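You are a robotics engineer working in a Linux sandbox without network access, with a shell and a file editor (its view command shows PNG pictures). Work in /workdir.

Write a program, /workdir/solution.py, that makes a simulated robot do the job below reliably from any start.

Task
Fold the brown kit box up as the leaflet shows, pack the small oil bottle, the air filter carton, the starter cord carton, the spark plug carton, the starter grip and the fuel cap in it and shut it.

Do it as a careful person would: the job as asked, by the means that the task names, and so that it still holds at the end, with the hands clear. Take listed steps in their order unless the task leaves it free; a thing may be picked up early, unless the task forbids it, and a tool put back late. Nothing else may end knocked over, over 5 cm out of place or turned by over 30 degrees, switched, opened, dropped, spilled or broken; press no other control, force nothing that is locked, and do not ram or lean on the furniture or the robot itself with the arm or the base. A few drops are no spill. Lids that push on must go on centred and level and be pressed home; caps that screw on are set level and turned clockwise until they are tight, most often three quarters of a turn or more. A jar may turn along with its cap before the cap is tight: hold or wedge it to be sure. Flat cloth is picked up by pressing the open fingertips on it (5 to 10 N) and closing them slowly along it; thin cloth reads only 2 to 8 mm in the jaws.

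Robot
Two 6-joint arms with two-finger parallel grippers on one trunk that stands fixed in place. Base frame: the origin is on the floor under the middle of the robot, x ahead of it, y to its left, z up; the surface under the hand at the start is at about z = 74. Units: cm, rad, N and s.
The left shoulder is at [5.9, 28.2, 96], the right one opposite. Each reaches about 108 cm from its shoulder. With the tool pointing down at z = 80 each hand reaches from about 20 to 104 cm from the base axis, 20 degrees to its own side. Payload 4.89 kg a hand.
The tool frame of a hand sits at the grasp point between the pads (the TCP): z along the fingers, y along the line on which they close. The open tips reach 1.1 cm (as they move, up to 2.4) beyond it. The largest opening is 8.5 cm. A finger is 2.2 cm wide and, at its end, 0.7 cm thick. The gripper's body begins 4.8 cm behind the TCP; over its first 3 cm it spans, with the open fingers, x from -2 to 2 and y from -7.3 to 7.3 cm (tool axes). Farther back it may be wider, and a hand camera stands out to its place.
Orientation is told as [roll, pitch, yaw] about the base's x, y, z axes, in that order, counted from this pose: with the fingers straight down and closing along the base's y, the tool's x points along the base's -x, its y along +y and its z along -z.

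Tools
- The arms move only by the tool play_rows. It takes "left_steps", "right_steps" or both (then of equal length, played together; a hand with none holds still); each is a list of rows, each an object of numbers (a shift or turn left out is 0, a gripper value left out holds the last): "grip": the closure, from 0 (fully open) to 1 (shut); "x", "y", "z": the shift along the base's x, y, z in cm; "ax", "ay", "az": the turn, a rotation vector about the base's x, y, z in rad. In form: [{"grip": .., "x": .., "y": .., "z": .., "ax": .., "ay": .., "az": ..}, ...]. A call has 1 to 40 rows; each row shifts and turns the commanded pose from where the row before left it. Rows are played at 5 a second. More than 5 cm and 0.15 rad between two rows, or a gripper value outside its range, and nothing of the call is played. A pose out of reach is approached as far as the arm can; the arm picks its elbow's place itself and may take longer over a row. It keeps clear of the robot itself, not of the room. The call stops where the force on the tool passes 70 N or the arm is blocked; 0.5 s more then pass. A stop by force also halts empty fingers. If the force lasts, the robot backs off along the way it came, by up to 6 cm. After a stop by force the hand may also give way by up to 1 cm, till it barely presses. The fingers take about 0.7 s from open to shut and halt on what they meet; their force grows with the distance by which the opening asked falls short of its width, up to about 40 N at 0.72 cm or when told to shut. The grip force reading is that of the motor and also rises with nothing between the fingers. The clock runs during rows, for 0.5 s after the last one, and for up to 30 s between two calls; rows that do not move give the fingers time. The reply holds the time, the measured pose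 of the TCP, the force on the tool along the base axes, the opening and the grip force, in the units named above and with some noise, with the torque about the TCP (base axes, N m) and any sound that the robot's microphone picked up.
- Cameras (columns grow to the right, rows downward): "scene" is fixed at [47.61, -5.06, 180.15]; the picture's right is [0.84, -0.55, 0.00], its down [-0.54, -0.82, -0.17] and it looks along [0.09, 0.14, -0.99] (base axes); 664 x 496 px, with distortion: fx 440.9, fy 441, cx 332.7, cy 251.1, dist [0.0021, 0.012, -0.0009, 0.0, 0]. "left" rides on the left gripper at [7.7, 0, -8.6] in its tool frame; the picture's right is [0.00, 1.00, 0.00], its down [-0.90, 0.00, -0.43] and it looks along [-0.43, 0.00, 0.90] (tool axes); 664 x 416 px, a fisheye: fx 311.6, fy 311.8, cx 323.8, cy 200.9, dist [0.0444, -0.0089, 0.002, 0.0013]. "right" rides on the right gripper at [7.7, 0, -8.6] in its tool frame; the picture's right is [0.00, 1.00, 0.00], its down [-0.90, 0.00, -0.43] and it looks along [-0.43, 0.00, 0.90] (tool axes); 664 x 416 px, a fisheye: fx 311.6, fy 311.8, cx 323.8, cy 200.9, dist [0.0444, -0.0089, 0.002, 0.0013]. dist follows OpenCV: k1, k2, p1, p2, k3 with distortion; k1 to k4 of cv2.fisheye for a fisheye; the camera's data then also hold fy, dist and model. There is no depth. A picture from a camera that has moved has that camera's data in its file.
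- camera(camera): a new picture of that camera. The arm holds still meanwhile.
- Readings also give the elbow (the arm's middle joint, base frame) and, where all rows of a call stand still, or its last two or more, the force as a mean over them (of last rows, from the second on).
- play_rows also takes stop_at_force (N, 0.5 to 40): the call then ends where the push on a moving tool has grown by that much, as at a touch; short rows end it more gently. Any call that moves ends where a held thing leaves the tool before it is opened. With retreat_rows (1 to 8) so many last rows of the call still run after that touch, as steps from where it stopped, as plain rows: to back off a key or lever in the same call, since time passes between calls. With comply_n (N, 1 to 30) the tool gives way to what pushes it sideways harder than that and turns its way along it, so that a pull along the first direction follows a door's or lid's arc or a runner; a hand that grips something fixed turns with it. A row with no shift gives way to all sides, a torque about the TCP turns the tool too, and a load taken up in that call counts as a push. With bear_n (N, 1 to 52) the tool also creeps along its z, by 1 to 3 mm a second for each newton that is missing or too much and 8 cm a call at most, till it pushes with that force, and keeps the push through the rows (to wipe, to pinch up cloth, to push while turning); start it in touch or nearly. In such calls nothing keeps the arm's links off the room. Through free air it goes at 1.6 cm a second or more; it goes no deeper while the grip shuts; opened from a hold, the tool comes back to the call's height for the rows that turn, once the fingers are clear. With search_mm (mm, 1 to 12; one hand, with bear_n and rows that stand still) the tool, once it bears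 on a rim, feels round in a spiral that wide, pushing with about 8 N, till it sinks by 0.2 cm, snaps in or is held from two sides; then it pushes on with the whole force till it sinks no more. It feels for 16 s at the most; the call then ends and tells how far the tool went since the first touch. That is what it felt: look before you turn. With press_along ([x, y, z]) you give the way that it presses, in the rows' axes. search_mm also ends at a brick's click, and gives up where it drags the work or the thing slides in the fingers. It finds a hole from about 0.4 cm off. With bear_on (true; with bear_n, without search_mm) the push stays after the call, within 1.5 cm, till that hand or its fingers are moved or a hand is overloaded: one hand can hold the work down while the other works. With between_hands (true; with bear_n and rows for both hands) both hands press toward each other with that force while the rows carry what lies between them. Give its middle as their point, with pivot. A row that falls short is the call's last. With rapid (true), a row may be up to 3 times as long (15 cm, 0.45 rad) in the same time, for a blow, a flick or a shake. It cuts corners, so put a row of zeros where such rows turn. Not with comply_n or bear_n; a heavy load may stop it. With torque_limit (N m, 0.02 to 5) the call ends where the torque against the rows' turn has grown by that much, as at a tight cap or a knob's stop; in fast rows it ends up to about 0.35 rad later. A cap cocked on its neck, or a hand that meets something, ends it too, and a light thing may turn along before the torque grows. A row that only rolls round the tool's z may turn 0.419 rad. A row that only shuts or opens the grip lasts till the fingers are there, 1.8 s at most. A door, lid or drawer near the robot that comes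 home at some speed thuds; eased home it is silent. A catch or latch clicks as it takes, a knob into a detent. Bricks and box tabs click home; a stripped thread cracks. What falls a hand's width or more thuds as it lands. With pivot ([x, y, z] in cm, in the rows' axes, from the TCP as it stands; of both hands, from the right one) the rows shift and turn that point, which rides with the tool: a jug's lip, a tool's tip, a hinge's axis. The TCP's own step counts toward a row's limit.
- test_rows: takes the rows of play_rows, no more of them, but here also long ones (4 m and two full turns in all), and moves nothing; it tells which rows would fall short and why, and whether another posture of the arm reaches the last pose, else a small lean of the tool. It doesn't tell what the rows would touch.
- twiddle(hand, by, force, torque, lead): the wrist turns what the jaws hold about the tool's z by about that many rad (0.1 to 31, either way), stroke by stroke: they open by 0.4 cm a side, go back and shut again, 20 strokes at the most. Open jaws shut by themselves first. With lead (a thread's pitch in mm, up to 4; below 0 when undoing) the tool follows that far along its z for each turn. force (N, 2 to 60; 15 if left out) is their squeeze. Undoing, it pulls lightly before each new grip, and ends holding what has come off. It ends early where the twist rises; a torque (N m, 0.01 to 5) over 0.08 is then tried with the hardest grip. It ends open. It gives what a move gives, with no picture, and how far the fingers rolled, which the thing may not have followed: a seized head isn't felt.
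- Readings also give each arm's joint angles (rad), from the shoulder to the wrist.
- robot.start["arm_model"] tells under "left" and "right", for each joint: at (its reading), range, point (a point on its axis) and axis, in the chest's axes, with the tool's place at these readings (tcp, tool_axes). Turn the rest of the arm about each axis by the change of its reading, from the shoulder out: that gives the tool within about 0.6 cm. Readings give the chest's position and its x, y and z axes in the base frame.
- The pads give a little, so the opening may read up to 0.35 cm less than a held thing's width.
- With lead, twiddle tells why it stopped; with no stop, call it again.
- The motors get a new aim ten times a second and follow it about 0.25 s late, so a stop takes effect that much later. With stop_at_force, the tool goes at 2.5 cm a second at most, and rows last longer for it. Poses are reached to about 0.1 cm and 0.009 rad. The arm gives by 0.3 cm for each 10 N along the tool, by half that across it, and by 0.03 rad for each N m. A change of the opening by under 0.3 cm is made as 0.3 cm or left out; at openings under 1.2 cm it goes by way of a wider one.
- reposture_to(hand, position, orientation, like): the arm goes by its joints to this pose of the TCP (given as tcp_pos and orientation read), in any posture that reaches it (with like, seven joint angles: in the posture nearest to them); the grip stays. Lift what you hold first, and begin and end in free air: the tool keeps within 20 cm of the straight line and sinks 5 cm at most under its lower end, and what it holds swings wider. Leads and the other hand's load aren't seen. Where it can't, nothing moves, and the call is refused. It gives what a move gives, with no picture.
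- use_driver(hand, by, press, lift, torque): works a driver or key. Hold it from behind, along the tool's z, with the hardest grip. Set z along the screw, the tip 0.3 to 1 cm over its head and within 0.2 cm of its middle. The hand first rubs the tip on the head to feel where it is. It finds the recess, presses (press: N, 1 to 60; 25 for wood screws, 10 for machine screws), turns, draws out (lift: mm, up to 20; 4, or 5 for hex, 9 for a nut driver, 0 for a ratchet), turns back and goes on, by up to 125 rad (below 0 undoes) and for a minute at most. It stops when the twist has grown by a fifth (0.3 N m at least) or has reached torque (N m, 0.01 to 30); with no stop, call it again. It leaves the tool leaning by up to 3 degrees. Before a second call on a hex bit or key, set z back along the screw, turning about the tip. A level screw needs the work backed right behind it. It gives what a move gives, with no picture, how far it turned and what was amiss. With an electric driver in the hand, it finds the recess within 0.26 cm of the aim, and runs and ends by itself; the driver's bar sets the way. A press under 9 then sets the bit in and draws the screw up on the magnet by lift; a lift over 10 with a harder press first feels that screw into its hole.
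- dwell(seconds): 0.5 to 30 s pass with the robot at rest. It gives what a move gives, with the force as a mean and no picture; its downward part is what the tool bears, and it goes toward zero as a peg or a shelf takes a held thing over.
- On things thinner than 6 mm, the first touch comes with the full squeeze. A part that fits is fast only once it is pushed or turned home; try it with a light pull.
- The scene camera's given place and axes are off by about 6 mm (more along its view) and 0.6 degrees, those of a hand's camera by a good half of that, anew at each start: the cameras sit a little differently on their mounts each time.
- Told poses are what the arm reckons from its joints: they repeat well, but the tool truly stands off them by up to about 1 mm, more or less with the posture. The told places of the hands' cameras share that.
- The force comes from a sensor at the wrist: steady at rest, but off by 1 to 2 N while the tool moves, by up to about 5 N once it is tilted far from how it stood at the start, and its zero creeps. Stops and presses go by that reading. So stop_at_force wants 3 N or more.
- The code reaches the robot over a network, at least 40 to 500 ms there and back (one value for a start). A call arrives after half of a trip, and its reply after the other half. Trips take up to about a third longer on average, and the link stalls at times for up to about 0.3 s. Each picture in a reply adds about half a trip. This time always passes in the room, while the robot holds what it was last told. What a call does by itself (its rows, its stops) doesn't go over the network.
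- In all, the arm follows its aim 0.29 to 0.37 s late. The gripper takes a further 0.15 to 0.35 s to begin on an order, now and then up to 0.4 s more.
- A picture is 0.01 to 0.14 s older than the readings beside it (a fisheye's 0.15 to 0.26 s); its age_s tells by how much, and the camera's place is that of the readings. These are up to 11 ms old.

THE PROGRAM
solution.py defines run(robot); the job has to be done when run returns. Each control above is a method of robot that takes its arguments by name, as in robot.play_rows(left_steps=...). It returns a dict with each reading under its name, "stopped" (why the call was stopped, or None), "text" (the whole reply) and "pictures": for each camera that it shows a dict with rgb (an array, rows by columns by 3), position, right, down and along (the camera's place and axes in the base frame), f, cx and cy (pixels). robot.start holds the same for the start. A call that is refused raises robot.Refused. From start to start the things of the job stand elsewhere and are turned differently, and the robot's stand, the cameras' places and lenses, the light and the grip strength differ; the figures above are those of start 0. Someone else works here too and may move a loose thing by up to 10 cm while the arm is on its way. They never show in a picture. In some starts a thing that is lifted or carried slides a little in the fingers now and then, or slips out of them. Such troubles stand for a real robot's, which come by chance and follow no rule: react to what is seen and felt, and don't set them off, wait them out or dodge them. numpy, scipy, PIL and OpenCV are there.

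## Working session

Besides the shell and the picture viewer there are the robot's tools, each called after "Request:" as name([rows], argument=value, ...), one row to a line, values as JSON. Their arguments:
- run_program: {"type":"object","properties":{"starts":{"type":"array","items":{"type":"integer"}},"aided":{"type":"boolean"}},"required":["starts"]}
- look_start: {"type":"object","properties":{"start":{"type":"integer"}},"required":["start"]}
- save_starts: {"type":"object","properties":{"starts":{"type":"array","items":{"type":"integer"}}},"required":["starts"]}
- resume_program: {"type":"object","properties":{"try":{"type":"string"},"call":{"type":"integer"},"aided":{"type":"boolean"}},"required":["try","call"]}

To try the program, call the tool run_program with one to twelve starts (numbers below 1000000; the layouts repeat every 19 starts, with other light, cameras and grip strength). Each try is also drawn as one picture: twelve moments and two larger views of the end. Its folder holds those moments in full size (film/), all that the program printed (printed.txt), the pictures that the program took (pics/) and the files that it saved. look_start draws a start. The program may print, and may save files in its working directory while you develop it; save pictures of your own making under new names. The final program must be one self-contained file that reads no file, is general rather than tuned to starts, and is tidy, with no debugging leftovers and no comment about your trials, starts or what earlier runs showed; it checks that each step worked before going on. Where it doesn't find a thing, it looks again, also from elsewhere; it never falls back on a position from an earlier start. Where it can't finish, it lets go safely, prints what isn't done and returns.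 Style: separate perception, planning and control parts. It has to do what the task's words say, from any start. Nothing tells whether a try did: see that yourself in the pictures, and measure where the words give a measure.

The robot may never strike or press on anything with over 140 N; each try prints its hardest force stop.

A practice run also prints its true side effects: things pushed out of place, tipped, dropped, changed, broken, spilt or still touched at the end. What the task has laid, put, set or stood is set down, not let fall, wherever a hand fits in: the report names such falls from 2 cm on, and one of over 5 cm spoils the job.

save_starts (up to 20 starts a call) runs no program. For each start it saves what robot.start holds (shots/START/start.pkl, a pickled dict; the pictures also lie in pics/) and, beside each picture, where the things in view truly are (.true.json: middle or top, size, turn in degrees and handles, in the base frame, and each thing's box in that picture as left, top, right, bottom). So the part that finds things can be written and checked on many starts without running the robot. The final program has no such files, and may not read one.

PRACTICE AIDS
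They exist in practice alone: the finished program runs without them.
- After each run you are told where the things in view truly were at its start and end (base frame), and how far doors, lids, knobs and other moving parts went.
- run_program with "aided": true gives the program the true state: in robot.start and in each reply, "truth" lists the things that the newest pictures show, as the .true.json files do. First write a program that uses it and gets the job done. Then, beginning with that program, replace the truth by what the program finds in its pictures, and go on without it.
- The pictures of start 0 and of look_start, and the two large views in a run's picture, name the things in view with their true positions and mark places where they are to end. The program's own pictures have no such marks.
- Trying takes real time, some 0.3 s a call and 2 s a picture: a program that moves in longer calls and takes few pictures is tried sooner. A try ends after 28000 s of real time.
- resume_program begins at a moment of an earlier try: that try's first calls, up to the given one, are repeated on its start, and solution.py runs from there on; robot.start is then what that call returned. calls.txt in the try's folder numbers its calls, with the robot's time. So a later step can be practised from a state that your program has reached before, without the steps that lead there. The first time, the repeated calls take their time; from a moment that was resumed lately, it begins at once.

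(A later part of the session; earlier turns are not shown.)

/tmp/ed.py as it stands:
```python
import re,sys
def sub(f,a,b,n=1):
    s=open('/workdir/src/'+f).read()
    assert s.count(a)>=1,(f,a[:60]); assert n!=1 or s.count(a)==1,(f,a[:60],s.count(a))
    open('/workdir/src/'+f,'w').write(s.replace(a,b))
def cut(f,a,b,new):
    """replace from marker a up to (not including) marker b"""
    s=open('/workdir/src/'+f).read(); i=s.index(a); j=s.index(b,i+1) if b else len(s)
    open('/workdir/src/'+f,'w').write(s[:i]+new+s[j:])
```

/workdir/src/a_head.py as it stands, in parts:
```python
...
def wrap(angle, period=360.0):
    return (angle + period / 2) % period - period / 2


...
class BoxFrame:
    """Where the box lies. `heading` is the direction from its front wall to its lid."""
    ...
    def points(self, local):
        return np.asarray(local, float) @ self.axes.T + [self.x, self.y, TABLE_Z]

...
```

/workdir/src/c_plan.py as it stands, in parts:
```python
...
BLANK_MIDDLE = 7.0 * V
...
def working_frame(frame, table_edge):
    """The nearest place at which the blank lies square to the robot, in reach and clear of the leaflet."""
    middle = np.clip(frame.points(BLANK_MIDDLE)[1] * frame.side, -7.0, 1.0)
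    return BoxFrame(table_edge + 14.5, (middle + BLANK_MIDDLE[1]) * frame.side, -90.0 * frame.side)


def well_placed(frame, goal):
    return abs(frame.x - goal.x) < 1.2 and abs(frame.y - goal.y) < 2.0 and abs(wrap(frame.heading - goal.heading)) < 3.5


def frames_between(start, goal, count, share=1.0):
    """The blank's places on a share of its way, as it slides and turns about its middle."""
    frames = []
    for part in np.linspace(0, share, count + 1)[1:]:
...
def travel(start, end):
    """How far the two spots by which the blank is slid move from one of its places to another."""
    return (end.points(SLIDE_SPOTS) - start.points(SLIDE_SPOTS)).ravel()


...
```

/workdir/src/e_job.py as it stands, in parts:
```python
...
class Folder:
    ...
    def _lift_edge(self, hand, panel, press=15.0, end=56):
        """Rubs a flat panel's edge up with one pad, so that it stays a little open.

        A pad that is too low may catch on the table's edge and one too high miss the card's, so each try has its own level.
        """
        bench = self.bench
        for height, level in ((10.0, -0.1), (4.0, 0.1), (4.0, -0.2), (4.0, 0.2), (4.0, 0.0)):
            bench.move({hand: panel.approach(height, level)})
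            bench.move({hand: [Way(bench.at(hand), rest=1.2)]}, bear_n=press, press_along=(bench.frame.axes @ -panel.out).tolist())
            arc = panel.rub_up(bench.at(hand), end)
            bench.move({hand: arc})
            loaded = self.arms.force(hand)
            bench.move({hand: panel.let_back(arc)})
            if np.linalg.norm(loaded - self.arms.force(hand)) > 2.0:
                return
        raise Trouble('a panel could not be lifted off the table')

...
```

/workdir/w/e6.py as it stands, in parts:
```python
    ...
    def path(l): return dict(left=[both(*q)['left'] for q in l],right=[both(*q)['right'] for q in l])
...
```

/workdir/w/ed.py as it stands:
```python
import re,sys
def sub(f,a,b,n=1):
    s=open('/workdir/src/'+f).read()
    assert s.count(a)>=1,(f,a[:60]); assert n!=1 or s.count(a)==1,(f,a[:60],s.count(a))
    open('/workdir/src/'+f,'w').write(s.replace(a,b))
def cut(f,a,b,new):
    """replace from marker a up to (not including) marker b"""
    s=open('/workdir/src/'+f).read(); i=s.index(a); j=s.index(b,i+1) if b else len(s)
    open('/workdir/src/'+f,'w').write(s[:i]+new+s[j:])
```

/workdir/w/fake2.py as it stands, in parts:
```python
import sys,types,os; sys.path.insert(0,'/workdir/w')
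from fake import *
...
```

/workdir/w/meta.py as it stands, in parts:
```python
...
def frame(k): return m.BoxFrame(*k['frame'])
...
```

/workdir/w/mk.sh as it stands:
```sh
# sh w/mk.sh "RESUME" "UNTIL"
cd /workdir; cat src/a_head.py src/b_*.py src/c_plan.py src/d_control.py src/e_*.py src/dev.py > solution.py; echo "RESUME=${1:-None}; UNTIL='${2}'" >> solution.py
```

```bash
cd /workdir && python - <<'E'
import sys
sys.path.insert(0,'/workdir/w')
from ed import *
sub('c_plan.py','''    """The nearest place at which the blank lies square to the robot, in reach and clear of the leaflet."""
    middle = np.clip(frame.points(BLANK_MIDDLE)[1] * frame.side, -7.0, 1.0)
    return BoxFrame(table_edge + 14.5, (middle + BLANK_MIDDLE[1]) * frame.side, -90.0 * frame.side)


def well_placed(frame, goal):
    return abs(frame.x - goal.x) < 1.2 and abs(frame.y - goal.y) < 2.0 and abs(wrap(frame.heading - goal.heading)) < 3.5
''','''    """The nearest place at which the blank lies square to the robot, in reach and clear of the leaflet.

    Its near wing juts over the table's edge there, which would else be in the way of the finger that lifts it.
    """
    middle = np.clip(frame.points(BLANK_MIDDLE)[1] * frame.side, -7.0, 1.0)
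    return BoxFrame(table_edge + 13.0, (middle + BLANK_MIDDLE[1]) * frame.side, -90.0 * frame.side)


def well_placed(frame, goal):
    (front, _, _), (lid, across, _) = travel(frame, goal).reshape(2, 3)
    return abs(front) < 1.4 and -0.9 < lid < 1.2 and abs(across) < 2.0
''')
sub('e_job.py','''        """Rubs a flat panel's edge up with one pad, so that it stays a little open.

        A pad that is too low may catch on the table's edge and one too high miss the card's, so each try has its own level.
        """
''','''        """Rubs a flat panel's edge up with one pad, so that it stays a little open."""
''')
sub('e_job.py','''((10.0, -0.1), (4.0, 0.1), (4.0, -0.2), (4.0, 0.2), (4.0, 0.0))''','''((10.0, -0.1), (4.0, -0.2), (4.0, 0.0), (4.0, -0.1))''')
E
cat w/fake2.py | head -60; grep -h '>> slide' runs/046_*/log.txt | wc -l; sh w/mk.sh; python w/fake2.py 0 9 5 15 2>&1 | tail -30
```

```text
import sys,types,os; sys.path.insert(0,'/workdir/w')
from fake import *
os.chdir('/workdir')
src=''.join(open('src/'+f).read() for f in sorted(os.listdir('src')) if f[1]=='_')
for i in map(int,sys.argv[1:]):
    m=types.ModuleType('sol'); sys.modules['sol']=m; exec(src,m.__dict__); T=truth(i); f=Fake(i,False); b=T['brown kit box']; B=[]
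    m.DBG=m.INHAND=lambda *a:None; m.View=lambda *a:None; m.fit_box=m.learn_colours=lambda *a,**k:None
    m.support=lambda *a:1.; m.card_share=lambda *a:0.; m.Arms.clicks=property(lambda s:f.n,lambda s,v:None)
    m.find_table_edge=lambda v:b['centre'][0]-21; m.search_box=lambda *a:m.BoxFrame(*b['centre'][:2],b['yaw']+90)
    i0=m.Bench.__init__
    def init(s,r): i0(s,r); B.append(s)
    m.Bench.__init__=init; m.is_packed=lambda *a:True
    def fp(v,p,*a):
        t=T['small oil bottle' if p is m.BOTTLE else p.name]; return B[0].parts.get(p) or m.Found(*t['centre'][:2],t['yaw'],1.)
    m.find_part=fp; m.Arms.GIVE=0; rng=np.random.default_rng(0)
    m.Arms.force=lambda s,h:np.array([0,0,30+1000*rng.random()]); m.Arms.gap=lambda s,h:f.g[h]+.6 if f.g[h]>.1 else .5
    if os.environ.get('PATCH'): exec(os.environ['PATCH'])
    pr=f.play_rows; out=[]
    def play(**kw):
        import traceback
        r=pr(**kw); c,e=f.worst[-1]; j7=max(abs(a.q[5]) for a in f.arm.values())
        if c<float(os.environ.get("C",4.5)) or e>.1 or j7>2.9: out.append('%s:c%.1f%s%s'%('/'.join(f'{k.name[-9:]}{k.lineno}' for k in traceback.extract_stack()[2:-1] if k.name not in('follow','move','<lambda>','<genexpr>','_attempt')),c,' reach%.1f'%e if e>.1 else '',' j7 %.2f'%j7 if j7>2.9 else ''))
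        return r
    f.play_rows=play; m.print=lambda *a:out.append(a[0][:60]); m.run(f); print(i,'calls',f.n,'t',round(f.t),out,flush=True)
3
0 calls 72 t 172 ['Stopped because the hand that should hold the box down meets']
9 calls 99 t 255 ['old_front1547/oll_front1569/_play1108:c3.4', 'old_front1547/oll_front1575/_play1108:c4.4', 'Stopped because the hand that should hold the box down meets']
5 calls 50 t 124 ['Stopped because the hand that should hold the box down meets']
15 calls 234 t 562 ['old_front1547/oll_front1569/_play1108:c3.4', 'old_front1547/oll_front1575/_play1108:c4.4', 'The box is folded, packed and shut.']
```

```bash
cd /workdir && sed -i 's/np.array(\[0,0,30+1000\*rng.random()\])/np.array([0,0,30+100.*f.n])/' w/fake2.py && python w/fake2.py 0 9 5 15 6 12 2>&1 | tail -30
```

```text
0 calls 245 t 579 ['old_front1547/oll_front1569/_play1108:c3.4', 'old_front1547/oll_front1575/_play1108:c4.4', 'The box is folded, packed and shut.']
9 calls 243 t 580 ['old_front1547/oll_front1569/_play1108:c3.4', 'old_front1547/oll_front1575/_play1108:c4.4', 'The box is folded, packed and shut.']
5 calls 223 t 537 ['old_front1547/oll_front1569/_play1108:c3.4', 'old_front1547/oll_front1575/_play1108:c4.4', 'The box is folded, packed and shut.']
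15 calls 234 t 562 ['old_front1547/oll_front1569/_play1108:c3.4', 'old_front1547/oll_front1575/_play1108:c4.4', 'The box is folded, packed and shut.']
6 calls 234 t 556 ['old_front1547/oll_front1569/_play1108:c3.4', 'old_front1547/oll_front1575/_play1108:c4.4', 'The box is folded, packed and shut.']
12 calls 245 t 579 ['old_front1547/oll_front1569/_play1108:c3.4', 'old_front1547/oll_front1575/_play1108:c4.4', 'The box is folded, packed and shut.']
```

Request:
run_program(starts=[31,36,33,24,34,25,30,32,23,19,20,39], aided=true)

```text
start 31: the program ran to its end; ended at 698 s after 255 calls; force stops 0; side effects: none; picture: runs/051_start31/film.png
truly, at the start (base frame, cm): brown kit box middle [55.9, 17.7, 74.1], turned -165.0 degrees; small oil bottle middle [58.7, -26.5, 75.0], turned 90.0 degrees; brown kit box inside top [56.0, 17.5, 74.3], turned -165.0 degrees; air filter carton middle [77.1, 50.1, 75.0], turned 8.0 degrees; starter cord carton middle [74.3, 40.7, 75.0], turned 178.0 degrees; spark plug carton middle [46.7, 41.9, 75.1], turned -114.0 degrees; starter grip middle [44.7, -20.3, 74.9], turned -130.0 degrees; fuel cap middle [72.1, -25.6, 75.0], turned 19.0 degrees; brown kit box right lid wing middle [49.6, -6.0, 74.1], turned to 0.0 degrees (shut 90.0, open 0.0); brown kit box lid flap middle [63.8, -11.9, 74.1], turned to 0.0 degrees (shut 90.0, open 0.0); brown kit box wall top middle [52.4, 30.9, 74.1], turned to -0.0 degrees (shut 90.0, open 0.0); brown kit box inner wall middle [51.7, 33.6, 74.1], turned to -0.0 degrees (shut 90.0, open 0.0); brown kit box front wall middle [53.2, 28.1, 74.1], turned to -0.0 degrees (shut 90.0, open 0.0); brown kit box lid middle [61.3, -2.5, 74.1], turned to 0.0 degrees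 (shut 90.0, open 0.0); brown kit box left front ear middle [65.9, 31.5, 74.1], turned to -0.0 degrees (shut 90.0, open 0.0); brown kit box right front ear middle [40.4, 24.7, 74.1], turned to -0.0 degrees (shut 90.0, open 0.0)
truly, at the end (base frame, cm): brown kit box wall top middle [53.0, 14.7, 79.2], turned to 92.3 degrees (shut 90.0, open 0.0); brown kit box lid middle [53.1, 6.2, 79.2], turned to 92.9 degrees (shut 90.0, open 0.0); brown kit box lid flap middle [53.0, 13.9, 77.0], turned to 86.8 degrees (shut 90.0, open 0.0); brown kit box front wall middle [53.0, 15.0, 76.7], turned to 89.4 degrees (shut 90.0, open 0.0); brown kit box inner wall middle [53.0, 14.3, 76.7], turned to 86.9 degrees (shut 90.0, open 0.0); brown kit box back wall middle [53.2, -1.4, 76.7], turned to 87.6 degrees (shut 90.0, open 0.0); brown kit box left side middle [63.8, 7.0, 76.7], turned to 89.5 degrees (shut 90.0, open 0.0); brown kit box right side middle [42.4, 6.8, 76.7], turned to 89.5 degrees (shut 90.0, open 0.0); box leaflet middle [93.5, 17.7, 87.3], turned -77.0 degrees
truly, parts that move: brown kit box right lid wing turns from 90 (shut) to 0 (open) degrees: 0 at the start, 0 to 172 on the way, 99.9 at the end; brown kit box lid flap turns from 90 (shut) to 0 (open) degrees: 0 at the start, 0 to 122.6 on the way, 86.8 at the end; brown kit box wall top turns from 90 (shut) to 0 (open) degrees: -0 at the start, -0 to 97.7 on the way, 92.3 at the end; brown kit box inner wall turns from 90 (shut) to 0 (open) degrees: -0 at the start, -0.9 to 110 on the way, 86.9 at the end; brown kit box front wall turns from 90 (shut) to 0 (open) degrees: -0 at the start, -0 to 90.4 on the way, 89.4 at the end; brown kit box lid turns from 90 (shut) to 0 (open) degrees: 0 at the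 start, -0.3 to 92.9 on the way, 92.9 at the end; brown kit box left front ear turns from 90 (shut) to 0 (open) degrees: -0 at the start, -46.4 to 158.7 on the way, 89.6 at the end; brown kit box right front ear turns from 90 (shut) to 0 (open) degrees: -0 at the start, -55.4 to 159.6 on the way, 89.6 at the end
The box is folded, packed and shut.

start 36: the program ran to its end; ended at 602 s after 259 calls; force stops 0; side effects: none; picture: runs/051_start36/film.png
truly, at the start (base frame, cm): brown kit box middle [74.3, -5.8, 74.1], turned -164.0 degrees; small oil bottle middle [75.1, -48.9, 75.0], turned -97.0 degrees; brown kit box inside top [74.3, -6.0, 74.3], turned -164.0 degrees; air filter carton middle [87.3, 24.4, 75.0], turned 102.0 degrees; starter cord carton middle [55.8, 32.2, 75.0], turned -1.0 degrees; spark plug carton middle [96.6, 30.0, 75.1], turned 126.0 degrees; starter grip middle [54.5, -26.7, 74.9], turned 87.0 degrees; fuel cap middle [82.2, -42.7, 75.0], turned 102.0 degrees; brown kit box right lid wing middle [68.5, -29.6, 74.1], turned to 0.0 degrees (shut 90.0, open 0.0); brown kit box right back ear middle [64.6, -19.8, 74.1], turned to 0.0 degrees (shut 90.0, open 0.0); brown kit box lid middle [80.1, -25.9, 74.1], turned to 0.0 degrees (shut 90.0, open 0.0); brown kit box back wall middle [77.3, -16.1, 74.1], turned to -0.0 degrees (shut 90.0, open 0.0); brown kit box right side middle [61.6, -9.5, 74.1], turned to 0.0 degrees (shut 90.0, open 0.0); brown kit box lid flap middle [82.8, -35.3, 74.1], turned to 0.0 degrees (shut 90.0, open 0.0); brown kit box inner wall middle [69.7, 10.0, 74.1], turned to -0.0 degrees (shut 90.0, open 0.0); brown kit box wall top middle [70.5, 7.2, 74.1], turned to -0.0 degrees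 (shut 90.0, open 0.0)
truly, at the end (base frame, cm): brown kit box wall top middle [62.8, 7.7, 79.2], turned to 91.2 degrees (shut 90.0, open 0.0); brown kit box lid middle [62.8, -0.6, 79.1], turned to 91.3 degrees (shut 90.0, open 0.0); brown kit box front wall middle [62.8, 8.1, 76.7], turned to 89.4 degrees (shut 90.0, open 0.0); brown kit box inner wall middle [62.8, 7.4, 76.7], turned to 88.0 degrees (shut 90.0, open 0.0); brown kit box lid flap middle [62.8, 7.0, 76.7], turned to 88.9 degrees (shut 90.0, open 0.0); brown kit box back wall middle [62.8, -8.3, 76.7], turned to 90.1 degrees (shut 90.0, open 0.0); brown kit box right lid wing middle [52.9, -0.4, 77.1], turned to 99.1 degrees (shut 90.0, open 0.0); brown kit box left side middle [73.5, -0.1, 76.7], turned to 89.4 degrees (shut 90.0, open 0.0); brown kit box right side middle [52.1, -0.2, 76.7], turned to 89.4 degrees (shut 90.0, open 0.0)
truly, parts that move: brown kit box right lid wing turns from 90 (shut) to 0 (open) degrees: 0 at the start, 0 to 172 on the way, 99.1 at the end; brown kit box right back ear turns from 90 (shut) to 0 (open) degrees: 0 at the start, -55.4 to 156.5 on the way, 89.7 at the end; brown kit box lid turns from 90 (shut) to 0 (open) degrees: 0 at the start, -0.4 to 91.3 on the way, 91.3 at the end; brown kit box back wall turns from 90 (shut) to 0 (open) degrees: -0 at the start, -0.2 to 90.5 on the way, 90.1 at the end; brown kit box right side turns from 90 (shut) to 0 (open) degrees: 0 at the start, 0 to 154 on the way, 89.4 at the end; brown kit box lid flap turns from 90 (shut) to 0 (open) degrees: 0 at the start, 0 to 119.2 on the way, 88.9 at the end; brown kit box inner wall turns from 90 (shut) to 0 (open) degrees: -0 at the start, -0 to 108.7 on the way, 88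 at the end; brown kit box wall top turns from 90 (shut) to 0 (open) degrees: -0 at the start, -0.2 to 97.8 on the way, 91.2 at the end
The box is folded, packed and shut.

start 33: the program ran to its end; ended at 580 s after 243 calls; force stops 0; side effects: none; picture: runs/051_start33/film.png
truly, at the start (base frame, cm): brown kit box middle [70.7, 8.8, 74.1], turned -177.0 degrees; small oil bottle middle [60.9, -34.9, 75.0], turned 138.0 degrees; brown kit box inside top [70.7, 8.6, 74.3], turned -177.0 degrees; air filter carton middle [71.6, 36.2, 75.0], turned -86.0 degrees; starter cord carton middle [66.6, 48.0, 75.0], turned -164.0 degrees; spark plug carton middle [54.9, 40.0, 75.1], turned 32.0 degrees; starter grip middle [53.9, -22.1, 74.9], turned 113.0 degrees; fuel cap middle [88.2, -27.0, 75.0], turned 113.0 degrees; brown kit box right lid wing middle [59.8, -13.1, 74.1], turned to 0.0 degrees (shut 90.0, open 0.0); brown kit box lid flap middle [72.5, -21.9, 74.1], turned to 0.0 degrees (shut 90.0, open 0.0); brown kit box lid middle [71.9, -12.1, 74.1], turned to 0.0 degrees (shut 90.0, open 0.0); brown kit box right front ear middle [56.9, 18.8, 74.1], turned to -0.0 degrees (shut 90.0, open 0.0); brown kit box right back ear middle [58.1, -2.6, 74.1], turned to 0.0 degrees (shut 90.0, open 0.0); brown kit box inner wall middle [69.8, 25.2, 74.1], turned to -0.0 degrees (shut 90.0, open 0.0); brown kit box back wall middle [71.3, -1.9, 74.1], turned to -0.0 degrees (shut 90.0, open 0.0); brown kit box wall top middle [69.9, 22.4, 74.1], turned to -0.0 degrees (shut 90.0, open 0.0)
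truly, at the end (base frame, cm): brown kit box wall top middle [62.9, 16.4, 79.2], turned to 94.8 degrees (shut 90.0, open 0.0); brown kit box lid middle [63.0, 7.8, 79.2], turned to 93.1 degrees (shut 90.0, open 0.0); brown kit box lid flap middle [62.9, 15.6, 76.9], turned to 86.6 degrees (shut 90.0, open 0.0); brown kit box front wall middle [62.9, 16.7, 76.7], turned to 89.5 degrees (shut 90.0, open 0.0); brown kit box inner wall middle [62.9, 16.0, 76.7], turned to 84.4 degrees (shut 90.0, open 0.0); brown kit box back wall middle [63.1, 0.3, 76.7], turned to 87.6 degrees (shut 90.0, open 0.0); brown kit box right lid wing middle [53.1, 8.1, 77.2], turned to 98.8 degrees (shut 90.0, open 0.0); brown kit box left side middle [73.7, 8.6, 76.7], turned to 89.8 degrees (shut 90.0, open 0.0); brown kit box right side middle [52.3, 8.5, 76.7], turned to 89.8 degrees (shut 90.0, open 0.0); box leaflet middle [103.7, -3.7, 87.3], turned -92.0 degrees
truly, parts that move: brown kit box right lid wing turns from 90 (shut) to 0 (open) degrees: 0 at the start, 0 to 172 on the way, 98.8 at the end; brown kit box lid flap turns from 90 (shut) to 0 (open) degrees: 0 at the start, 0 to 118.9 on the way, 86.6 at the end; brown kit box lid turns from 90 (shut) to 0 (open) degrees: 0 at the start, -0.3 to 93.1 on the way, 93.1 at the end; brown kit box right front ear turns from 90 (shut) to 0 (open) degrees: -0 at the start, -48.8 to 157.7 on the way, 89.6 at the end; brown kit box right back ear turns from 90 (shut) to 0 (open) degrees: 0 at the start, -48.8 to 158.6 on the way, 89.5 at the end; brown kit box inner wall turns from 90 (shut) to 0 (open) degrees: -0 at the start, -0.7 to 110.7 on the way, 84.4 at the end; brown kit box back wall turns from 90 (shut) to 0 (open)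 degrees: -0 at the start, -0.1 to 90.5 on the way, 87.6 at the end; brown kit box wall top turns from 90 (shut) to 0 (open) degrees: -0 at the start, -0 to 97.9 on the way, 94.8 at the end
The box is folded, packed and shut.

start 24: the program ran to its end; ended at 312 s after 116 calls; force stops 1, the hardest at 70 N; side effects: none; picture: runs/051_start24/film.png
truly, at the start (base frame, cm): brown kit box middle [54.6, 2.2, 74.1], turned 167.0 degrees; small oil bottle middle [42.4, -40.8, 75.0], turned -146.0 degrees; brown kit box inside top [54.6, 2.0, 74.3], turned 167.0 degrees; air filter carton middle [58.6, 30.6, 75.0], turned -59.0 degrees; starter cord carton middle [73.0, 26.2, 75.0], turned 52.0 degrees; spark plug carton middle [39.4, 35.7, 75.1], turned 80.0 degrees; starter grip middle [62.6, -35.5, 74.9], turned 147.0 degrees; fuel cap middle [71.4, -33.5, 75.0], turned 179.0 degrees; brown kit box inner wall middle [58.4, 18.2, 74.1], turned to -0.0 degrees (shut 90.0, open 0.0); brown kit box wall top middle [57.8, 15.4, 74.1], turned to -0.0 degrees (shut 90.0, open 0.0); brown kit box front wall middle [57.1, 12.6, 74.1], turned to -0.0 degrees (shut 90.0, open 0.0); brown kit box left lid wing middle [61.6, -21.3, 74.1], turned to 0.0 degrees (shut 90.0, open 0.0); brown kit box right front ear middle [44.3, 15.7, 74.1], turned to -0.0 degrees (shut 90.0, open 0.0); brown kit box left front ear middle [70.0, 9.6, 74.1], turned to -0.0 degrees (shut 90.0, open 0.0); brown kit box lid flap middle [47.6, -27.7, 74.1], turned to 0.0 degrees (shut 90.0, open 0.0); brown kit box left back ear middle [65.0, -11.2, 74.1], turned to 0.0 degrees (shut 90.0, open 0.0)
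truly, at the end (base frame, cm): brown kit box middle [48.0, 3.2, 74.1], turned 180.0 degrees; small oil bottle middle [42.4, -40.8, 75.0], turned -146.0 degrees; brown kit box inside top [48.0, 3.0, 74.3], turned 180.0 degrees; air filter carton middle [58.6, 30.6, 75.0], turned -59.0 degrees; starter cord carton middle [73.0, 26.2, 75.0], turned 52.0 degrees; spark plug carton middle [39.4, 35.7, 75.1], turned 80.0 degrees; starter grip middle [62.6, -35.5, 74.9], turned 147.0 degrees; fuel cap middle [71.4, -33.5, 75.0], turned 179.0 degrees; brown kit box wall top middle [48.0, 11.0, 79.2], turned to 94.8 degrees (shut 90.0, open 0.0); brown kit box inner wall middle [48.0, 10.7, 76.7], turned to 84.4 degrees (shut 90.0, open 0.0); brown kit box front wall middle [48.0, 11.4, 76.7], turned to 89.5 degrees (shut 90.0, open 0.0); brown kit box right back ear middle [40.1, -4.7, 76.7], turned to 87.2 degrees (shut 90.0, open 0.0); brown kit box left back ear middle [55.7, -4.8, 76.7], turned to 87.4 degrees (shut 90.0, open 0.0); brown kit box right side middle [37.3, 3.2, 76.7], turned to 89.8 degrees (shut 90.0, open 0.0); brown kit box left side middle [58.6, 3.1, 76.7], turned to 89.8 degrees (shut 90.0, open 0.0); brown kit box back wall middle [47.9, -7.5, 74.2], turned to 0.0 degrees (shut 90.0, open 0.0)
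truly, parts that move: brown kit box inner wall turns from 90 (shut) to 0 (open) degrees: -0 at the start, -0 to 109 on the way, 84.4 at the end; brown kit box wall top turns from 90 (shut) to 0 (open) degrees: -0 at the start, -0 to 97.7 on the way, 94.8 at the end; brown kit box front wall turns from 90 (shut) to 0 (open) degrees: -0 at the start, -0 to 90.5 on the way, 89.5 at the end; brown kit box left lid wing turns from 90 (shut) to 0 (open) degrees: 0 at the start, 0 to 164.4 on the way, 94.7 at the end; brown kit box right front ear turns from 90 (shut) to 0 (open) degrees: -0 at the start, -55.9 to 155.3 on the way, 89.6 at the end; brown kit box left front ear turns from 90 (shut) to 0 (open) degrees: -0 at the start, -57.7 to 157.6 on the way, 89.6 at the end; brown kit box lid flap turns from 90 (shut) to 0 (open) degrees: 0 at the start, 0 to 54.9 on the way, 54.9 at the end; brown kit box left back ear turns from 90 (shut) to 0 (open) degrees: 0 at the start, -57.7 to 157.8 on the way, 87.4 at the end
Stopped because stopped in row 2 (left hand): the force on the tool passed its limit at 70 N (the readings are from after the stop); the commanded pose is now the measured one. Not done: raising the lid, packing, shutting the lid.

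start 34: the program ran to its end; ended at 610 s after 249 calls; force stops 0; side effects: none; picture: runs/051_start34/film.png
truly, at the start (base frame, cm): brown kit box middle [55.2, -2.7, 74.1], turned -168.0 degrees; small oil bottle middle [41.1, -27.2, 75.0], turned 154.0 degrees; brown kit box inside top [55.2, -2.8, 74.3], turned -168.0 degrees; air filter carton middle [42.8, 35.9, 75.0], turned 148.0 degrees; starter cord carton middle [64.4, 40.8, 75.0], turned 111.0 degrees; spark plug carton middle [53.7, 35.1, 75.1], turned 10.0 degrees; starter grip middle [48.6, -43.2, 74.9], turned 166.0 degrees; fuel cap middle [40.9, -38.2, 75.0], turned -31.0 degrees; brown kit box lid middle [59.6, -23.1, 74.1], turned to 0.0 degrees (shut 90.0, open 0.0); brown kit box back wall middle [57.5, -13.1, 74.1], turned to -0.0 degrees (shut 90.0, open 0.0); brown kit box lid flap middle [61.7, -32.6, 74.1], turned to 0.0 degrees (shut 90.0, open 0.0); brown kit box left lid wing middle [71.6, -20.8, 74.1], turned to 0.0 degrees (shut 90.0, open 0.0); brown kit box right lid wing middle [47.8, -26.0, 74.1], turned to 0.0 degrees (shut 90.0, open 0.0); brown kit box left back ear middle [70.4, -10.3, 74.1], turned to 0.0 degrees (shut 90.0, open 0.0); brown kit box right back ear middle [44.6, -15.9, 74.1], turned to 0.0 degrees (shut 90.0, open 0.0); brown kit box left side middle [68.1, 0.2, 74.1], turned to 0.0 degrees (shut 90.0, open 0.0)
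truly, at the end (base frame, cm): brown kit box middle [48.1, 0.2, 74.1], turned -180.0 degrees; brown kit box wall top middle [48.0, 8.1, 79.2], turned to 91.3 degrees (shut 90.0, open 0.0); brown kit box lid middle [48.1, -0.5, 79.2], turned to 92.4 degrees (shut 90.0, open 0.0); brown kit box lid flap middle [48.0, 7.2, 77.1], turned to 87.2 degrees (shut 90.0, open 0.0); brown kit box front wall middle [48.0, 8.4, 76.7], turned to 89.4 degrees (shut 90.0, open 0.0); brown kit box inner wall middle [48.0, 7.7, 76.7], turned to 87.9 degrees (shut 90.0, open 0.0); brown kit box back wall middle [48.1, -8.1, 76.7], turned to 87.5 degrees (shut 90.0, open 0.0); brown kit box right lid wing middle [38.2, -0.2, 77.3], turned to 99.3 degrees (shut 90.0, open 0.0); brown kit box left side middle [58.8, 0.3, 76.7], turned to 89.3 degrees (shut 90.0, open 0.0); brown kit box right side middle [37.4, 0.1, 76.7], turned to 89.3 degrees (shut 90.0, open 0.0); box leaflet middle [84.6, 0.1, 87.3], turned -89.0 degrees
truly, parts that move: brown kit box lid turns from 90 (shut) to 0 (open) degrees: 0 at the start, -0.4 to 92.4 on the way, 92.4 at the end; brown kit box back wall turns from 90 (shut) to 0 (open) degrees: -0 at the start, -0.1 to 90.5 on the way, 87.5 at the end; brown kit box lid flap turns from 90 (shut) to 0 (open) degrees: 0 at the start, 0 to 122.8 on the way, 87.2 at the end; brown kit box left lid wing turns from 90 (shut) to 0 (open) degrees: 0 at the start, 0 to 164.4 on the way, 94.9 at the end; brown kit box right lid wing turns from 90 (shut) to 0 (open) degrees: 0 at the start, 0 to 172 on the way, 99.3 at the end; brown kit box left back ear turns from 90 (shut) to 0 (open) degrees: 0 at the start, -56.4 to 158.2 on the way, 89.4 at the end; brown kit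 box right back ear turns from 90 (shut) to 0 (open) degrees: 0 at the start, -56.1 to 157.5 on the way, 89.4 at the end; brown kit box left side turns from 90 (shut) to 0 (open) degrees: 0 at the start, 0 to 154.3 on the way, 89.3 at the end
The box is folded, packed and shut.

start 25: the program ran to its end; ended at 658 s after 244 calls; force stops 0; side effects: none; picture: runs/051_start25/film.png
truly, at the start (base frame, cm): brown kit box middle [59.8, -9.1, 74.1], turned -8.0 degrees; small oil bottle middle [52.9, -35.0, 75.0], turned -68.0 degrees; brown kit box inside top [59.9, -9.0, 74.3], turned -8.0 degrees; air filter carton middle [45.6, 30.6, 75.0], turned -67.0 degrees; starter cord carton middle [54.8, 41.4, 75.0], turned -17.0 degrees; spark plug carton middle [62.0, 31.6, 75.1], turned 65.0 degrees; starter grip middle [62.6, -43.1, 74.9], turned 172.0 degrees; fuel cap middle [77.9, -29.3, 75.0], turned -168.0 degrees; brown kit box lid flap middle [64.0, 21.3, 74.1], turned to 0.0 degrees (shut 90.0, open 0.0); brown kit box lid middle [62.6, 11.6, 74.1], turned to 0.0 degrees (shut 90.0, open 0.0); brown kit box inner wall middle [57.6, -25.4, 74.1], turned to -0.0 degrees (shut 90.0, open 0.0); brown kit box left lid wing middle [50.6, 13.6, 74.1], turned to 0.0 degrees (shut 90.0, open 0.0); brown kit box wall top middle [58.0, -22.6, 74.1], turned to -0.0 degrees (shut 90.0, open 0.0); brown kit box front wall middle [58.4, -19.8, 74.1], turned to -0.0 degrees (shut 90.0, open 0.0); brown kit box right front ear middle [71.5, -21.6, 74.1], turned to -0.0 degrees (shut 90.0, open 0.0); brown kit box right lid wing middle [74.7, 10.3, 74.1], turned to 0.0 degrees (shut 90.0, open 0.0)
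truly, at the end (base frame, cm): brown kit box middle [53.1, -8.3, 74.1], turned -2.0 degrees; brown kit box wall top middle [52.7, -16.1, 79.2], turned to 94.8 degrees (shut 90.0, open 0.0); brown kit box lid middle [53.1, -7.6, 79.2], turned to 92.5 degrees (shut 90.0, open 0.0); brown kit box lid flap middle [52.8, -15.3, 77.1], turned to 87.1 degrees (shut 90.0, open 0.0); brown kit box front wall middle [52.7, -16.5, 76.7], turned to 89.5 degrees (shut 90.0, open 0.0); brown kit box inner wall middle [52.8, -15.8, 76.7], turned to 84.4 degrees (shut 90.0, open 0.0); brown kit box back wall middle [53.4, 0.0, 76.7], turned to 87.5 degrees (shut 90.0, open 0.0); brown kit box left lid wing middle [43.2, -7.5, 77.3], turned to 99.4 degrees (shut 90.0, open 0.0); brown kit box right side middle [63.7, -8.8, 76.7], turned to 89.8 degrees (shut 90.0, open 0.0); brown kit box left side middle [42.4, -7.9, 76.7], turned to 89.8 degrees (shut 90.0, open 0.0)
truly, parts that move: brown kit box lid flap turns from 90 (shut) to 0 (open) degrees: 0 at the start, 0 to 119.3 on the way, 87.1 at the end; brown kit box lid turns from 90 (shut) to 0 (open) degrees: 0 at the start, -0.3 to 92.5 on the way, 92.5 at the end; brown kit box inner wall turns from 90 (shut) to 0 (open) degrees: -0 at the start, -0 to 109.2 on the way, 84.4 at the end; brown kit box left lid wing turns from 90 (shut) to 0 (open) degrees: 0 at the start, 0 to 172 on the way, 99.4 at the end; brown kit box wall top turns from 90 (shut) to 0 (open) degrees: -0 at the start, -0 to 97.4 on the way, 94.8 at the end; brown kit box front wall turns from 90 (shut) to 0 (open) degrees: -0 at the start, -0.1 to 90.5 on the way, 89.5 at the end; brown kit box right front ear turns from 90 (shut) to 0 (open) degrees: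 -0 at the start, -57 to 157.7 on the way, 89.6 at the end; brown kit box right lid wing turns from 90 (shut) to 0 (open) degrees: 0 at the start, 0 to 164.8 on the way, 95.4 at the end
The box is folded, packed and shut.

start 30: the program ran to its end; ended at 743 s after 285 calls; force stops 0; side effects: none; picture: runs/051_start30/film.png
truly, at the start (base frame, cm): brown kit box middle [62.7, -1.5, 74.1], turned -162.0 degrees; small oil bottle middle [45.6, -18.7, 75.0], turned 130.0 degrees; brown kit box inside top [62.7, -1.6, 74.3], turned -162.0 degrees; air filter carton middle [59.0, 36.5, 75.0], turned 88.0 degrees; starter cord carton middle [75.5, 36.8, 75.0], turned -27.0 degrees; spark plug carton middle [55.1, 26.1, 75.1], turned -26.0 degrees; starter grip middle [46.4, -29.5, 74.9], turned 95.0 degrees; fuel cap middle [57.2, -43.9, 75.0], turned -56.0 degrees; brown kit box inner wall middle [57.5, 14.2, 74.1], turned to -0.0 degrees (shut 90.0, open 0.0); brown kit box wall top middle [58.4, 11.5, 74.1], turned to -0.0 degrees (shut 90.0, open 0.0); brown kit box front wall middle [59.3, 8.7, 74.1], turned to -0.0 degrees (shut 90.0, open 0.0); brown kit box left front ear middle [71.8, 12.9, 74.1], turned to -0.0 degrees (shut 90.0, open 0.0); brown kit box right front ear middle [46.8, 4.6, 74.1], turned to -0.0 degrees (shut 90.0, open 0.0); brown kit box right lid wing middle [57.8, -25.5, 74.1], turned to 0.0 degrees (shut 90.0, open 0.0); brown kit box lid flap middle [72.3, -30.6, 74.1], turned to 0.0 degrees (shut 90.0, open 0.0); brown kit box left side middle [75.2, 2.7, 74.1], turned to 0.0 degrees (shut 90.0, open 0.0)
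truly, at the end (base frame, cm): brown kit box middle [52.7, 0.2, 74.1], turned -180.0 degrees; brown kit box wall top middle [52.7, 8.1, 79.2], turned to 90.8 degrees (shut 90.0, open 0.0); brown kit box lid middle [52.7, -0.5, 79.3], turned to 92.1 degrees (shut 90.0, open 0.0); brown kit box lid flap middle [52.7, 7.2, 77.2], turned to 87.5 degrees (shut 90.0, open 0.0); brown kit box front wall middle [52.7, 8.4, 76.7], turned to 89.4 degrees (shut 90.0, open 0.0); brown kit box inner wall middle [52.7, 7.7, 76.7], turned to 88.4 degrees (shut 90.0, open 0.0); brown kit box back wall middle [52.8, -8.1, 76.7], turned to 87.5 degrees (shut 90.0, open 0.0); brown kit box left side middle [63.4, 0.3, 76.7], turned to 89.3 degrees (shut 90.0, open 0.0); brown kit box right side middle [42.1, 0.1, 76.7], turned to 89.8 degrees (shut 90.0, open 0.0)
truly, parts that move: brown kit box inner wall turns from 90 (shut) to 0 (open) degrees: -0 at the start, -0 to 108.9 on the way, 88.4 at the end; brown kit box wall top turns from 90 (shut) to 0 (open) degrees: -0 at the start, -0.1 to 97.4 on the way, 90.8 at the end; brown kit box front wall turns from 90 (shut) to 0 (open) degrees: -0 at the start, -0.1 to 90.5 on the way, 89.4 at the end; brown kit box left front ear turns from 90 (shut) to 0 (open) degrees: -0 at the start, -55.6 to 158.7 on the way, 89.6 at the end; brown kit box right front ear turns from 90 (shut) to 0 (open) degrees: -0 at the start, -60.5 to 156.8 on the way, 89.6 at the end; brown kit box right lid wing turns from 90 (shut) to 0 (open) degrees: 0 at the start, 0 to 171.4 on the way, 98.7 at the end; brown kit box lid flap turns from 90 (shut) to 0 (open) degrees: 0 at the start, 0 to 119.8 on the way, 87.5 at the end; brown kit box left side turns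 from 90 (shut) to 0 (open) degrees: 0 at the start, 0 to 154.1 on the way, 89.3 at the end
The box is folded, packed and shut.

start 32: the program ran to its end; ended at 643 s after 253 calls; force stops 0; side effects: none; picture: runs/051_start32/film.png
truly, at the start (base frame, cm): brown kit box middle [55.4, 10.7, 74.1], turned 169.0 degrees; small oil bottle middle [66.2, -25.4, 75.0], turned -119.0 degrees; brown kit box inside top [55.3, 10.6, 74.3], turned 169.0 degrees; air filter carton middle [61.3, 36.6, 75.0], turned 173.0 degrees; starter cord carton middle [78.8, 43.3, 75.0], turned 60.0 degrees; spark plug carton middle [51.5, 37.2, 75.1], turned 164.0 degrees; starter grip middle [82.2, -32.2, 74.9], turned -67.0 degrees; fuel cap middle [57.7, -36.4, 75.0], turned 24.0 degrees; brown kit box lid flap middle [49.3, -19.3, 74.1], turned to 0.0 degrees (shut 90.0, open 0.0); brown kit box lid middle [51.2, -9.8, 74.1], turned to 0.0 degrees (shut 90.0, open 0.0); brown kit box left lid wing middle [63.1, -12.5, 74.1], turned to 0.0 degrees (shut 90.0, open 0.0); brown kit box back wall middle [53.2, 0.2, 74.1], turned to -0.0 degrees (shut 90.0, open 0.0); brown kit box right lid wing middle [39.2, -7.7, 74.1], turned to 0.0 degrees (shut 90.0, open 0.0); brown kit box left back ear middle [66.2, -2.3, 74.1], turned to 0.0 degrees (shut 90.0, open 0.0); brown kit box inner wall middle [58.7, 26.9, 74.1], turned to -0.0 degrees (shut 90.0, open 0.0); brown kit box wall top middle [58.1, 24.1, 74.1], turned to -0.0 degrees (shut 90.0, open 0.0)
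truly, at the end (base frame, cm): brown kit box middle [53.2, 8.0, 74.1], turned -180.0 degrees; brown kit box wall top middle [53.2, 15.9, 79.2], turned to 94.7 degrees (shut 90.0, open 0.0); brown kit box lid middle [53.2, 7.3, 79.2], turned to 92.7 degrees (shut 90.0, open 0.0); brown kit box lid flap middle [53.2, 15.0, 77.1], turned to 87.0 degrees (shut 90.0, open 0.0); brown kit box front wall middle [53.2, 16.2, 76.7], turned to 89.5 degrees (shut 90.0, open 0.0); brown kit box inner wall middle [53.2, 15.5, 76.7], turned to 84.4 degrees (shut 90.0, open 0.0); brown kit box back wall middle [53.3, -0.3, 76.7], turned to 87.6 degrees (shut 90.0, open 0.0); brown kit box right side middle [42.6, 8.0, 76.7], turned to 89.8 degrees (shut 90.0, open 0.0); brown kit box left side middle [63.9, 8.0, 76.7], turned to 89.8 degrees (shut 90.0, open 0.0); box leaflet middle [88.9, 2.2, 87.3], turned -97.0 degrees
truly, parts that move: brown kit box lid flap turns from 90 (shut) to 0 (open) degrees: 0 at the start, 0 to 121.9 on the way, 87 at the end; brown kit box lid turns from 90 (shut) to 0 (open) degrees: 0 at the start, -0.2 to 92.7 on the way, 92.7 at the end; brown kit box left lid wing turns from 90 (shut) to 0 (open) degrees: 0 at the start, 0 to 165 on the way, 95.4 at the end; brown kit box back wall turns from 90 (shut) to 0 (open) degrees: -0 at the start, -0.2 to 90.5 on the way, 87.6 at the end; brown kit box right lid wing turns from 90 (shut) to 0 (open) degrees: 0 at the start, 0 to 171.1 on the way, 99.1 at the end; brown kit box left back ear turns from 90 (shut) to 0 (open) degrees: 0 at the start, -53.5 to 157.5 on the way, 89.5 at the end; brown kit box inner wall turns from 90 (shut) to 0 (open) degrees: -0 at the start, -0 to 108.6 on the way,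 84.4 at the end; brown kit box wall top turns from 90 (shut) to 0 (open) degrees: -0 at the start, -0 to 97.2 on the way, 94.7 at the end
The box is folded, packed and shut.

start 23: the program ran to its end; ended at 633 s after 256 calls; force stops 0; side effects: none; picture: runs/051_start23/film.png
truly, at the start (base frame, cm): brown kit box middle [64.4, 8.4, 74.1], turned -179.0 degrees; small oil bottle middle [76.1, -42.4, 75.0], turned 160.0 degrees; brown kit box inside top [64.4, 8.2, 74.3], turned -179.0 degrees; air filter carton middle [81.6, 31.7, 75.0], turned 82.0 degrees; starter cord carton middle [56.7, 35.0, 75.0], turned 38.0 degrees; spark plug carton middle [48.7, 31.8, 75.1], turned 99.0 degrees; starter grip middle [81.1, -28.2, 74.9], turned -42.0 degrees; fuel cap middle [56.1, -30.8, 75.0], turned -113.0 degrees; brown kit box lid flap middle [64.7, -22.3, 74.1], turned to 0.0 degrees (shut 90.0, open 0.0); brown kit box lid middle [64.6, -12.5, 74.1], turned to 0.0 degrees (shut 90.0, open 0.0); brown kit box right lid wing middle [52.4, -13.0, 74.1], turned to 0.0 degrees (shut 90.0, open 0.0); brown kit box left lid wing middle [76.7, -12.7, 74.1], turned to 0.0 degrees (shut 90.0, open 0.0); brown kit box back wall middle [64.5, -2.3, 74.1], turned to -0.0 degrees (shut 90.0, open 0.0); brown kit box right back ear middle [51.3, -2.4, 74.1], turned to 0.0 degrees (shut 90.0, open 0.0); brown kit box left back ear middle [77.7, -2.1, 74.1], turned to 0.0 degrees (shut 90.0, open 0.0); brown kit box inner wall middle [64.2, 24.9, 74.1], turned to -0.0 degrees (shut 90.0, open 0.0)
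truly, at the end (base frame, cm): brown kit box wall top middle [53.5, 16.3, 79.2], turned to 94.7 degrees (shut 90.0, open 0.0); brown kit box lid middle [53.6, 7.8, 79.1], turned to 93.6 degrees (shut 90.0, open 0.0); brown kit box lid flap middle [53.5, 15.5, 76.8], turned to 86.1 degrees (shut 90.0, open 0.0); brown kit box front wall middle [53.5, 16.7, 76.7], turned to 89.5 degrees (shut 90.0, open 0.0); brown kit box inner wall middle [53.5, 15.9, 76.7], turned to 84.4 degrees (shut 90.0, open 0.0); brown kit box back wall middle [53.7, 0.2, 76.7], turned to 87.6 degrees (shut 90.0, open 0.0); brown kit box right lid wing middle [43.7, 7.9, 77.1], turned to 99.2 degrees (shut 90.0, open 0.0); brown kit box left side middle [64.3, 8.6, 76.7], turned to 89.8 degrees (shut 90.0, open 0.0); brown kit box right side middle [42.9, 8.3, 76.7], turned to 89.8 degrees (shut 90.0, open 0.0)
truly, parts that move: brown kit box lid flap turns from 90 (shut) to 0 (open) degrees: 0 at the start, 0 to 119.4 on the way, 86.1 at the end; brown kit box lid turns from 90 (shut) to 0 (open) degrees: 0 at the start, -0.4 to 93.6 on the way, 93.6 at the end; brown kit box right lid wing turns from 90 (shut) to 0 (open) degrees: 0 at the start, 0 to 172 on the way, 99.2 at the end; brown kit box left lid wing turns from 90 (shut) to 0 (open) degrees: 0 at the start, 0 to 164.3 on the way, 94.9 at the end; brown kit box back wall turns from 90 (shut) to 0 (open) degrees: -0 at the start, -0.1 to 90.5 on the way, 87.6 at the end; brown kit box right back ear turns from 90 (shut) to 0 (open) degrees: 0 at the start, -56.3 to 157.7 on the way, 89.5 at the end; brown kit box left back ear turns from 90 (shut) to 0 (open) degrees: 0 at the start, -57 to 158.5 on the way, 89.5 at the end;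 brown kit box inner wall turns from 90 (shut) to 0 (open) degrees: -0 at the start, -0 to 109.6 on the way, 84.4 at the end
The box is folded, packed and shut.

start 19: the program ran to its end; ended at 656 s after 270 calls; force stops 0; side effects: none; picture: runs/051_start19/film.png
truly, at the start (base frame, cm): brown kit box middle [68.6, 5.3, 74.1], turned -144.0 degrees; small oil bottle middle [61.6, -22.2, 75.0], turned 160.0 degrees; brown kit box inside top [68.7, 5.2, 74.3], turned -144.0 degrees; air filter carton middle [68.3, 42.8, 75.0], turned -172.0 degrees; starter cord carton middle [58.7, 36.1, 75.0], turned 86.0 degrees; spark plug carton middle [75.8, 30.7, 75.1], turned 69.0 degrees; starter grip middle [61.5, -40.6, 74.9], turned 167.0 degrees; fuel cap middle [52.4, -13.2, 75.0], turned -36.0 degrees; brown kit box inner wall middle [58.8, 18.5, 74.1], turned to -0.0 degrees (shut 90.0, open 0.0); brown kit box wall top middle [60.5, 16.3, 74.1], turned to -0.0 degrees (shut 90.0, open 0.0); brown kit box front wall middle [62.2, 13.9, 74.1], turned to -0.0 degrees (shut 90.0, open 0.0); brown kit box left front ear middle [72.8, 21.8, 74.1], turned to -0.0 degrees (shut 90.0, open 0.0); brown kit box right front ear middle [51.6, 6.1, 74.1], turned to -0.0 degrees (shut 90.0, open 0.0); brown kit box right back ear middle [64.2, -11.1, 74.1], turned to 0.0 degrees (shut 90.0, open 0.0); brown kit box right lid wing middle [71.3, -19.0, 74.1], turned to 0.0 degrees (shut 90.0, open 0.0); brown kit box right side middle [57.9, -2.5, 74.1], turned to 0.0 degrees (shut 90.0, open 0.0)
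truly, at the end (base frame, cm): brown kit box wall top middle [63.4, 15.4, 79.2], turned to 91.8 degrees (shut 90.0, open 0.0); brown kit box lid middle [63.3, 6.8, 79.3], turned to 91.9 degrees (shut 90.0, open 0.0); brown kit box lid flap middle [63.4, 14.6, 77.3], turned to 87.7 degrees (shut 90.0, open 0.0); brown kit box front wall middle [63.4, 15.7, 76.7], turned to 89.4 degrees (shut 90.0, open 0.0); brown kit box inner wall middle [63.4, 15.0, 76.7], turned to 87.4 degrees (shut 90.0, open 0.0); brown kit box back wall middle [63.2, -0.7, 76.7], turned to 87.5 degrees (shut 90.0, open 0.0); brown kit box right lid wing middle [53.4, 7.3, 77.4], turned to 98.2 degrees (shut 90.0, open 0.0); brown kit box left side middle [74.0, 7.4, 76.7], turned to 89.4 degrees (shut 90.0, open 0.0); brown kit box right side middle [52.6, 7.7, 76.7], turned to 89.4 degrees (shut 90.0, open 0.0)
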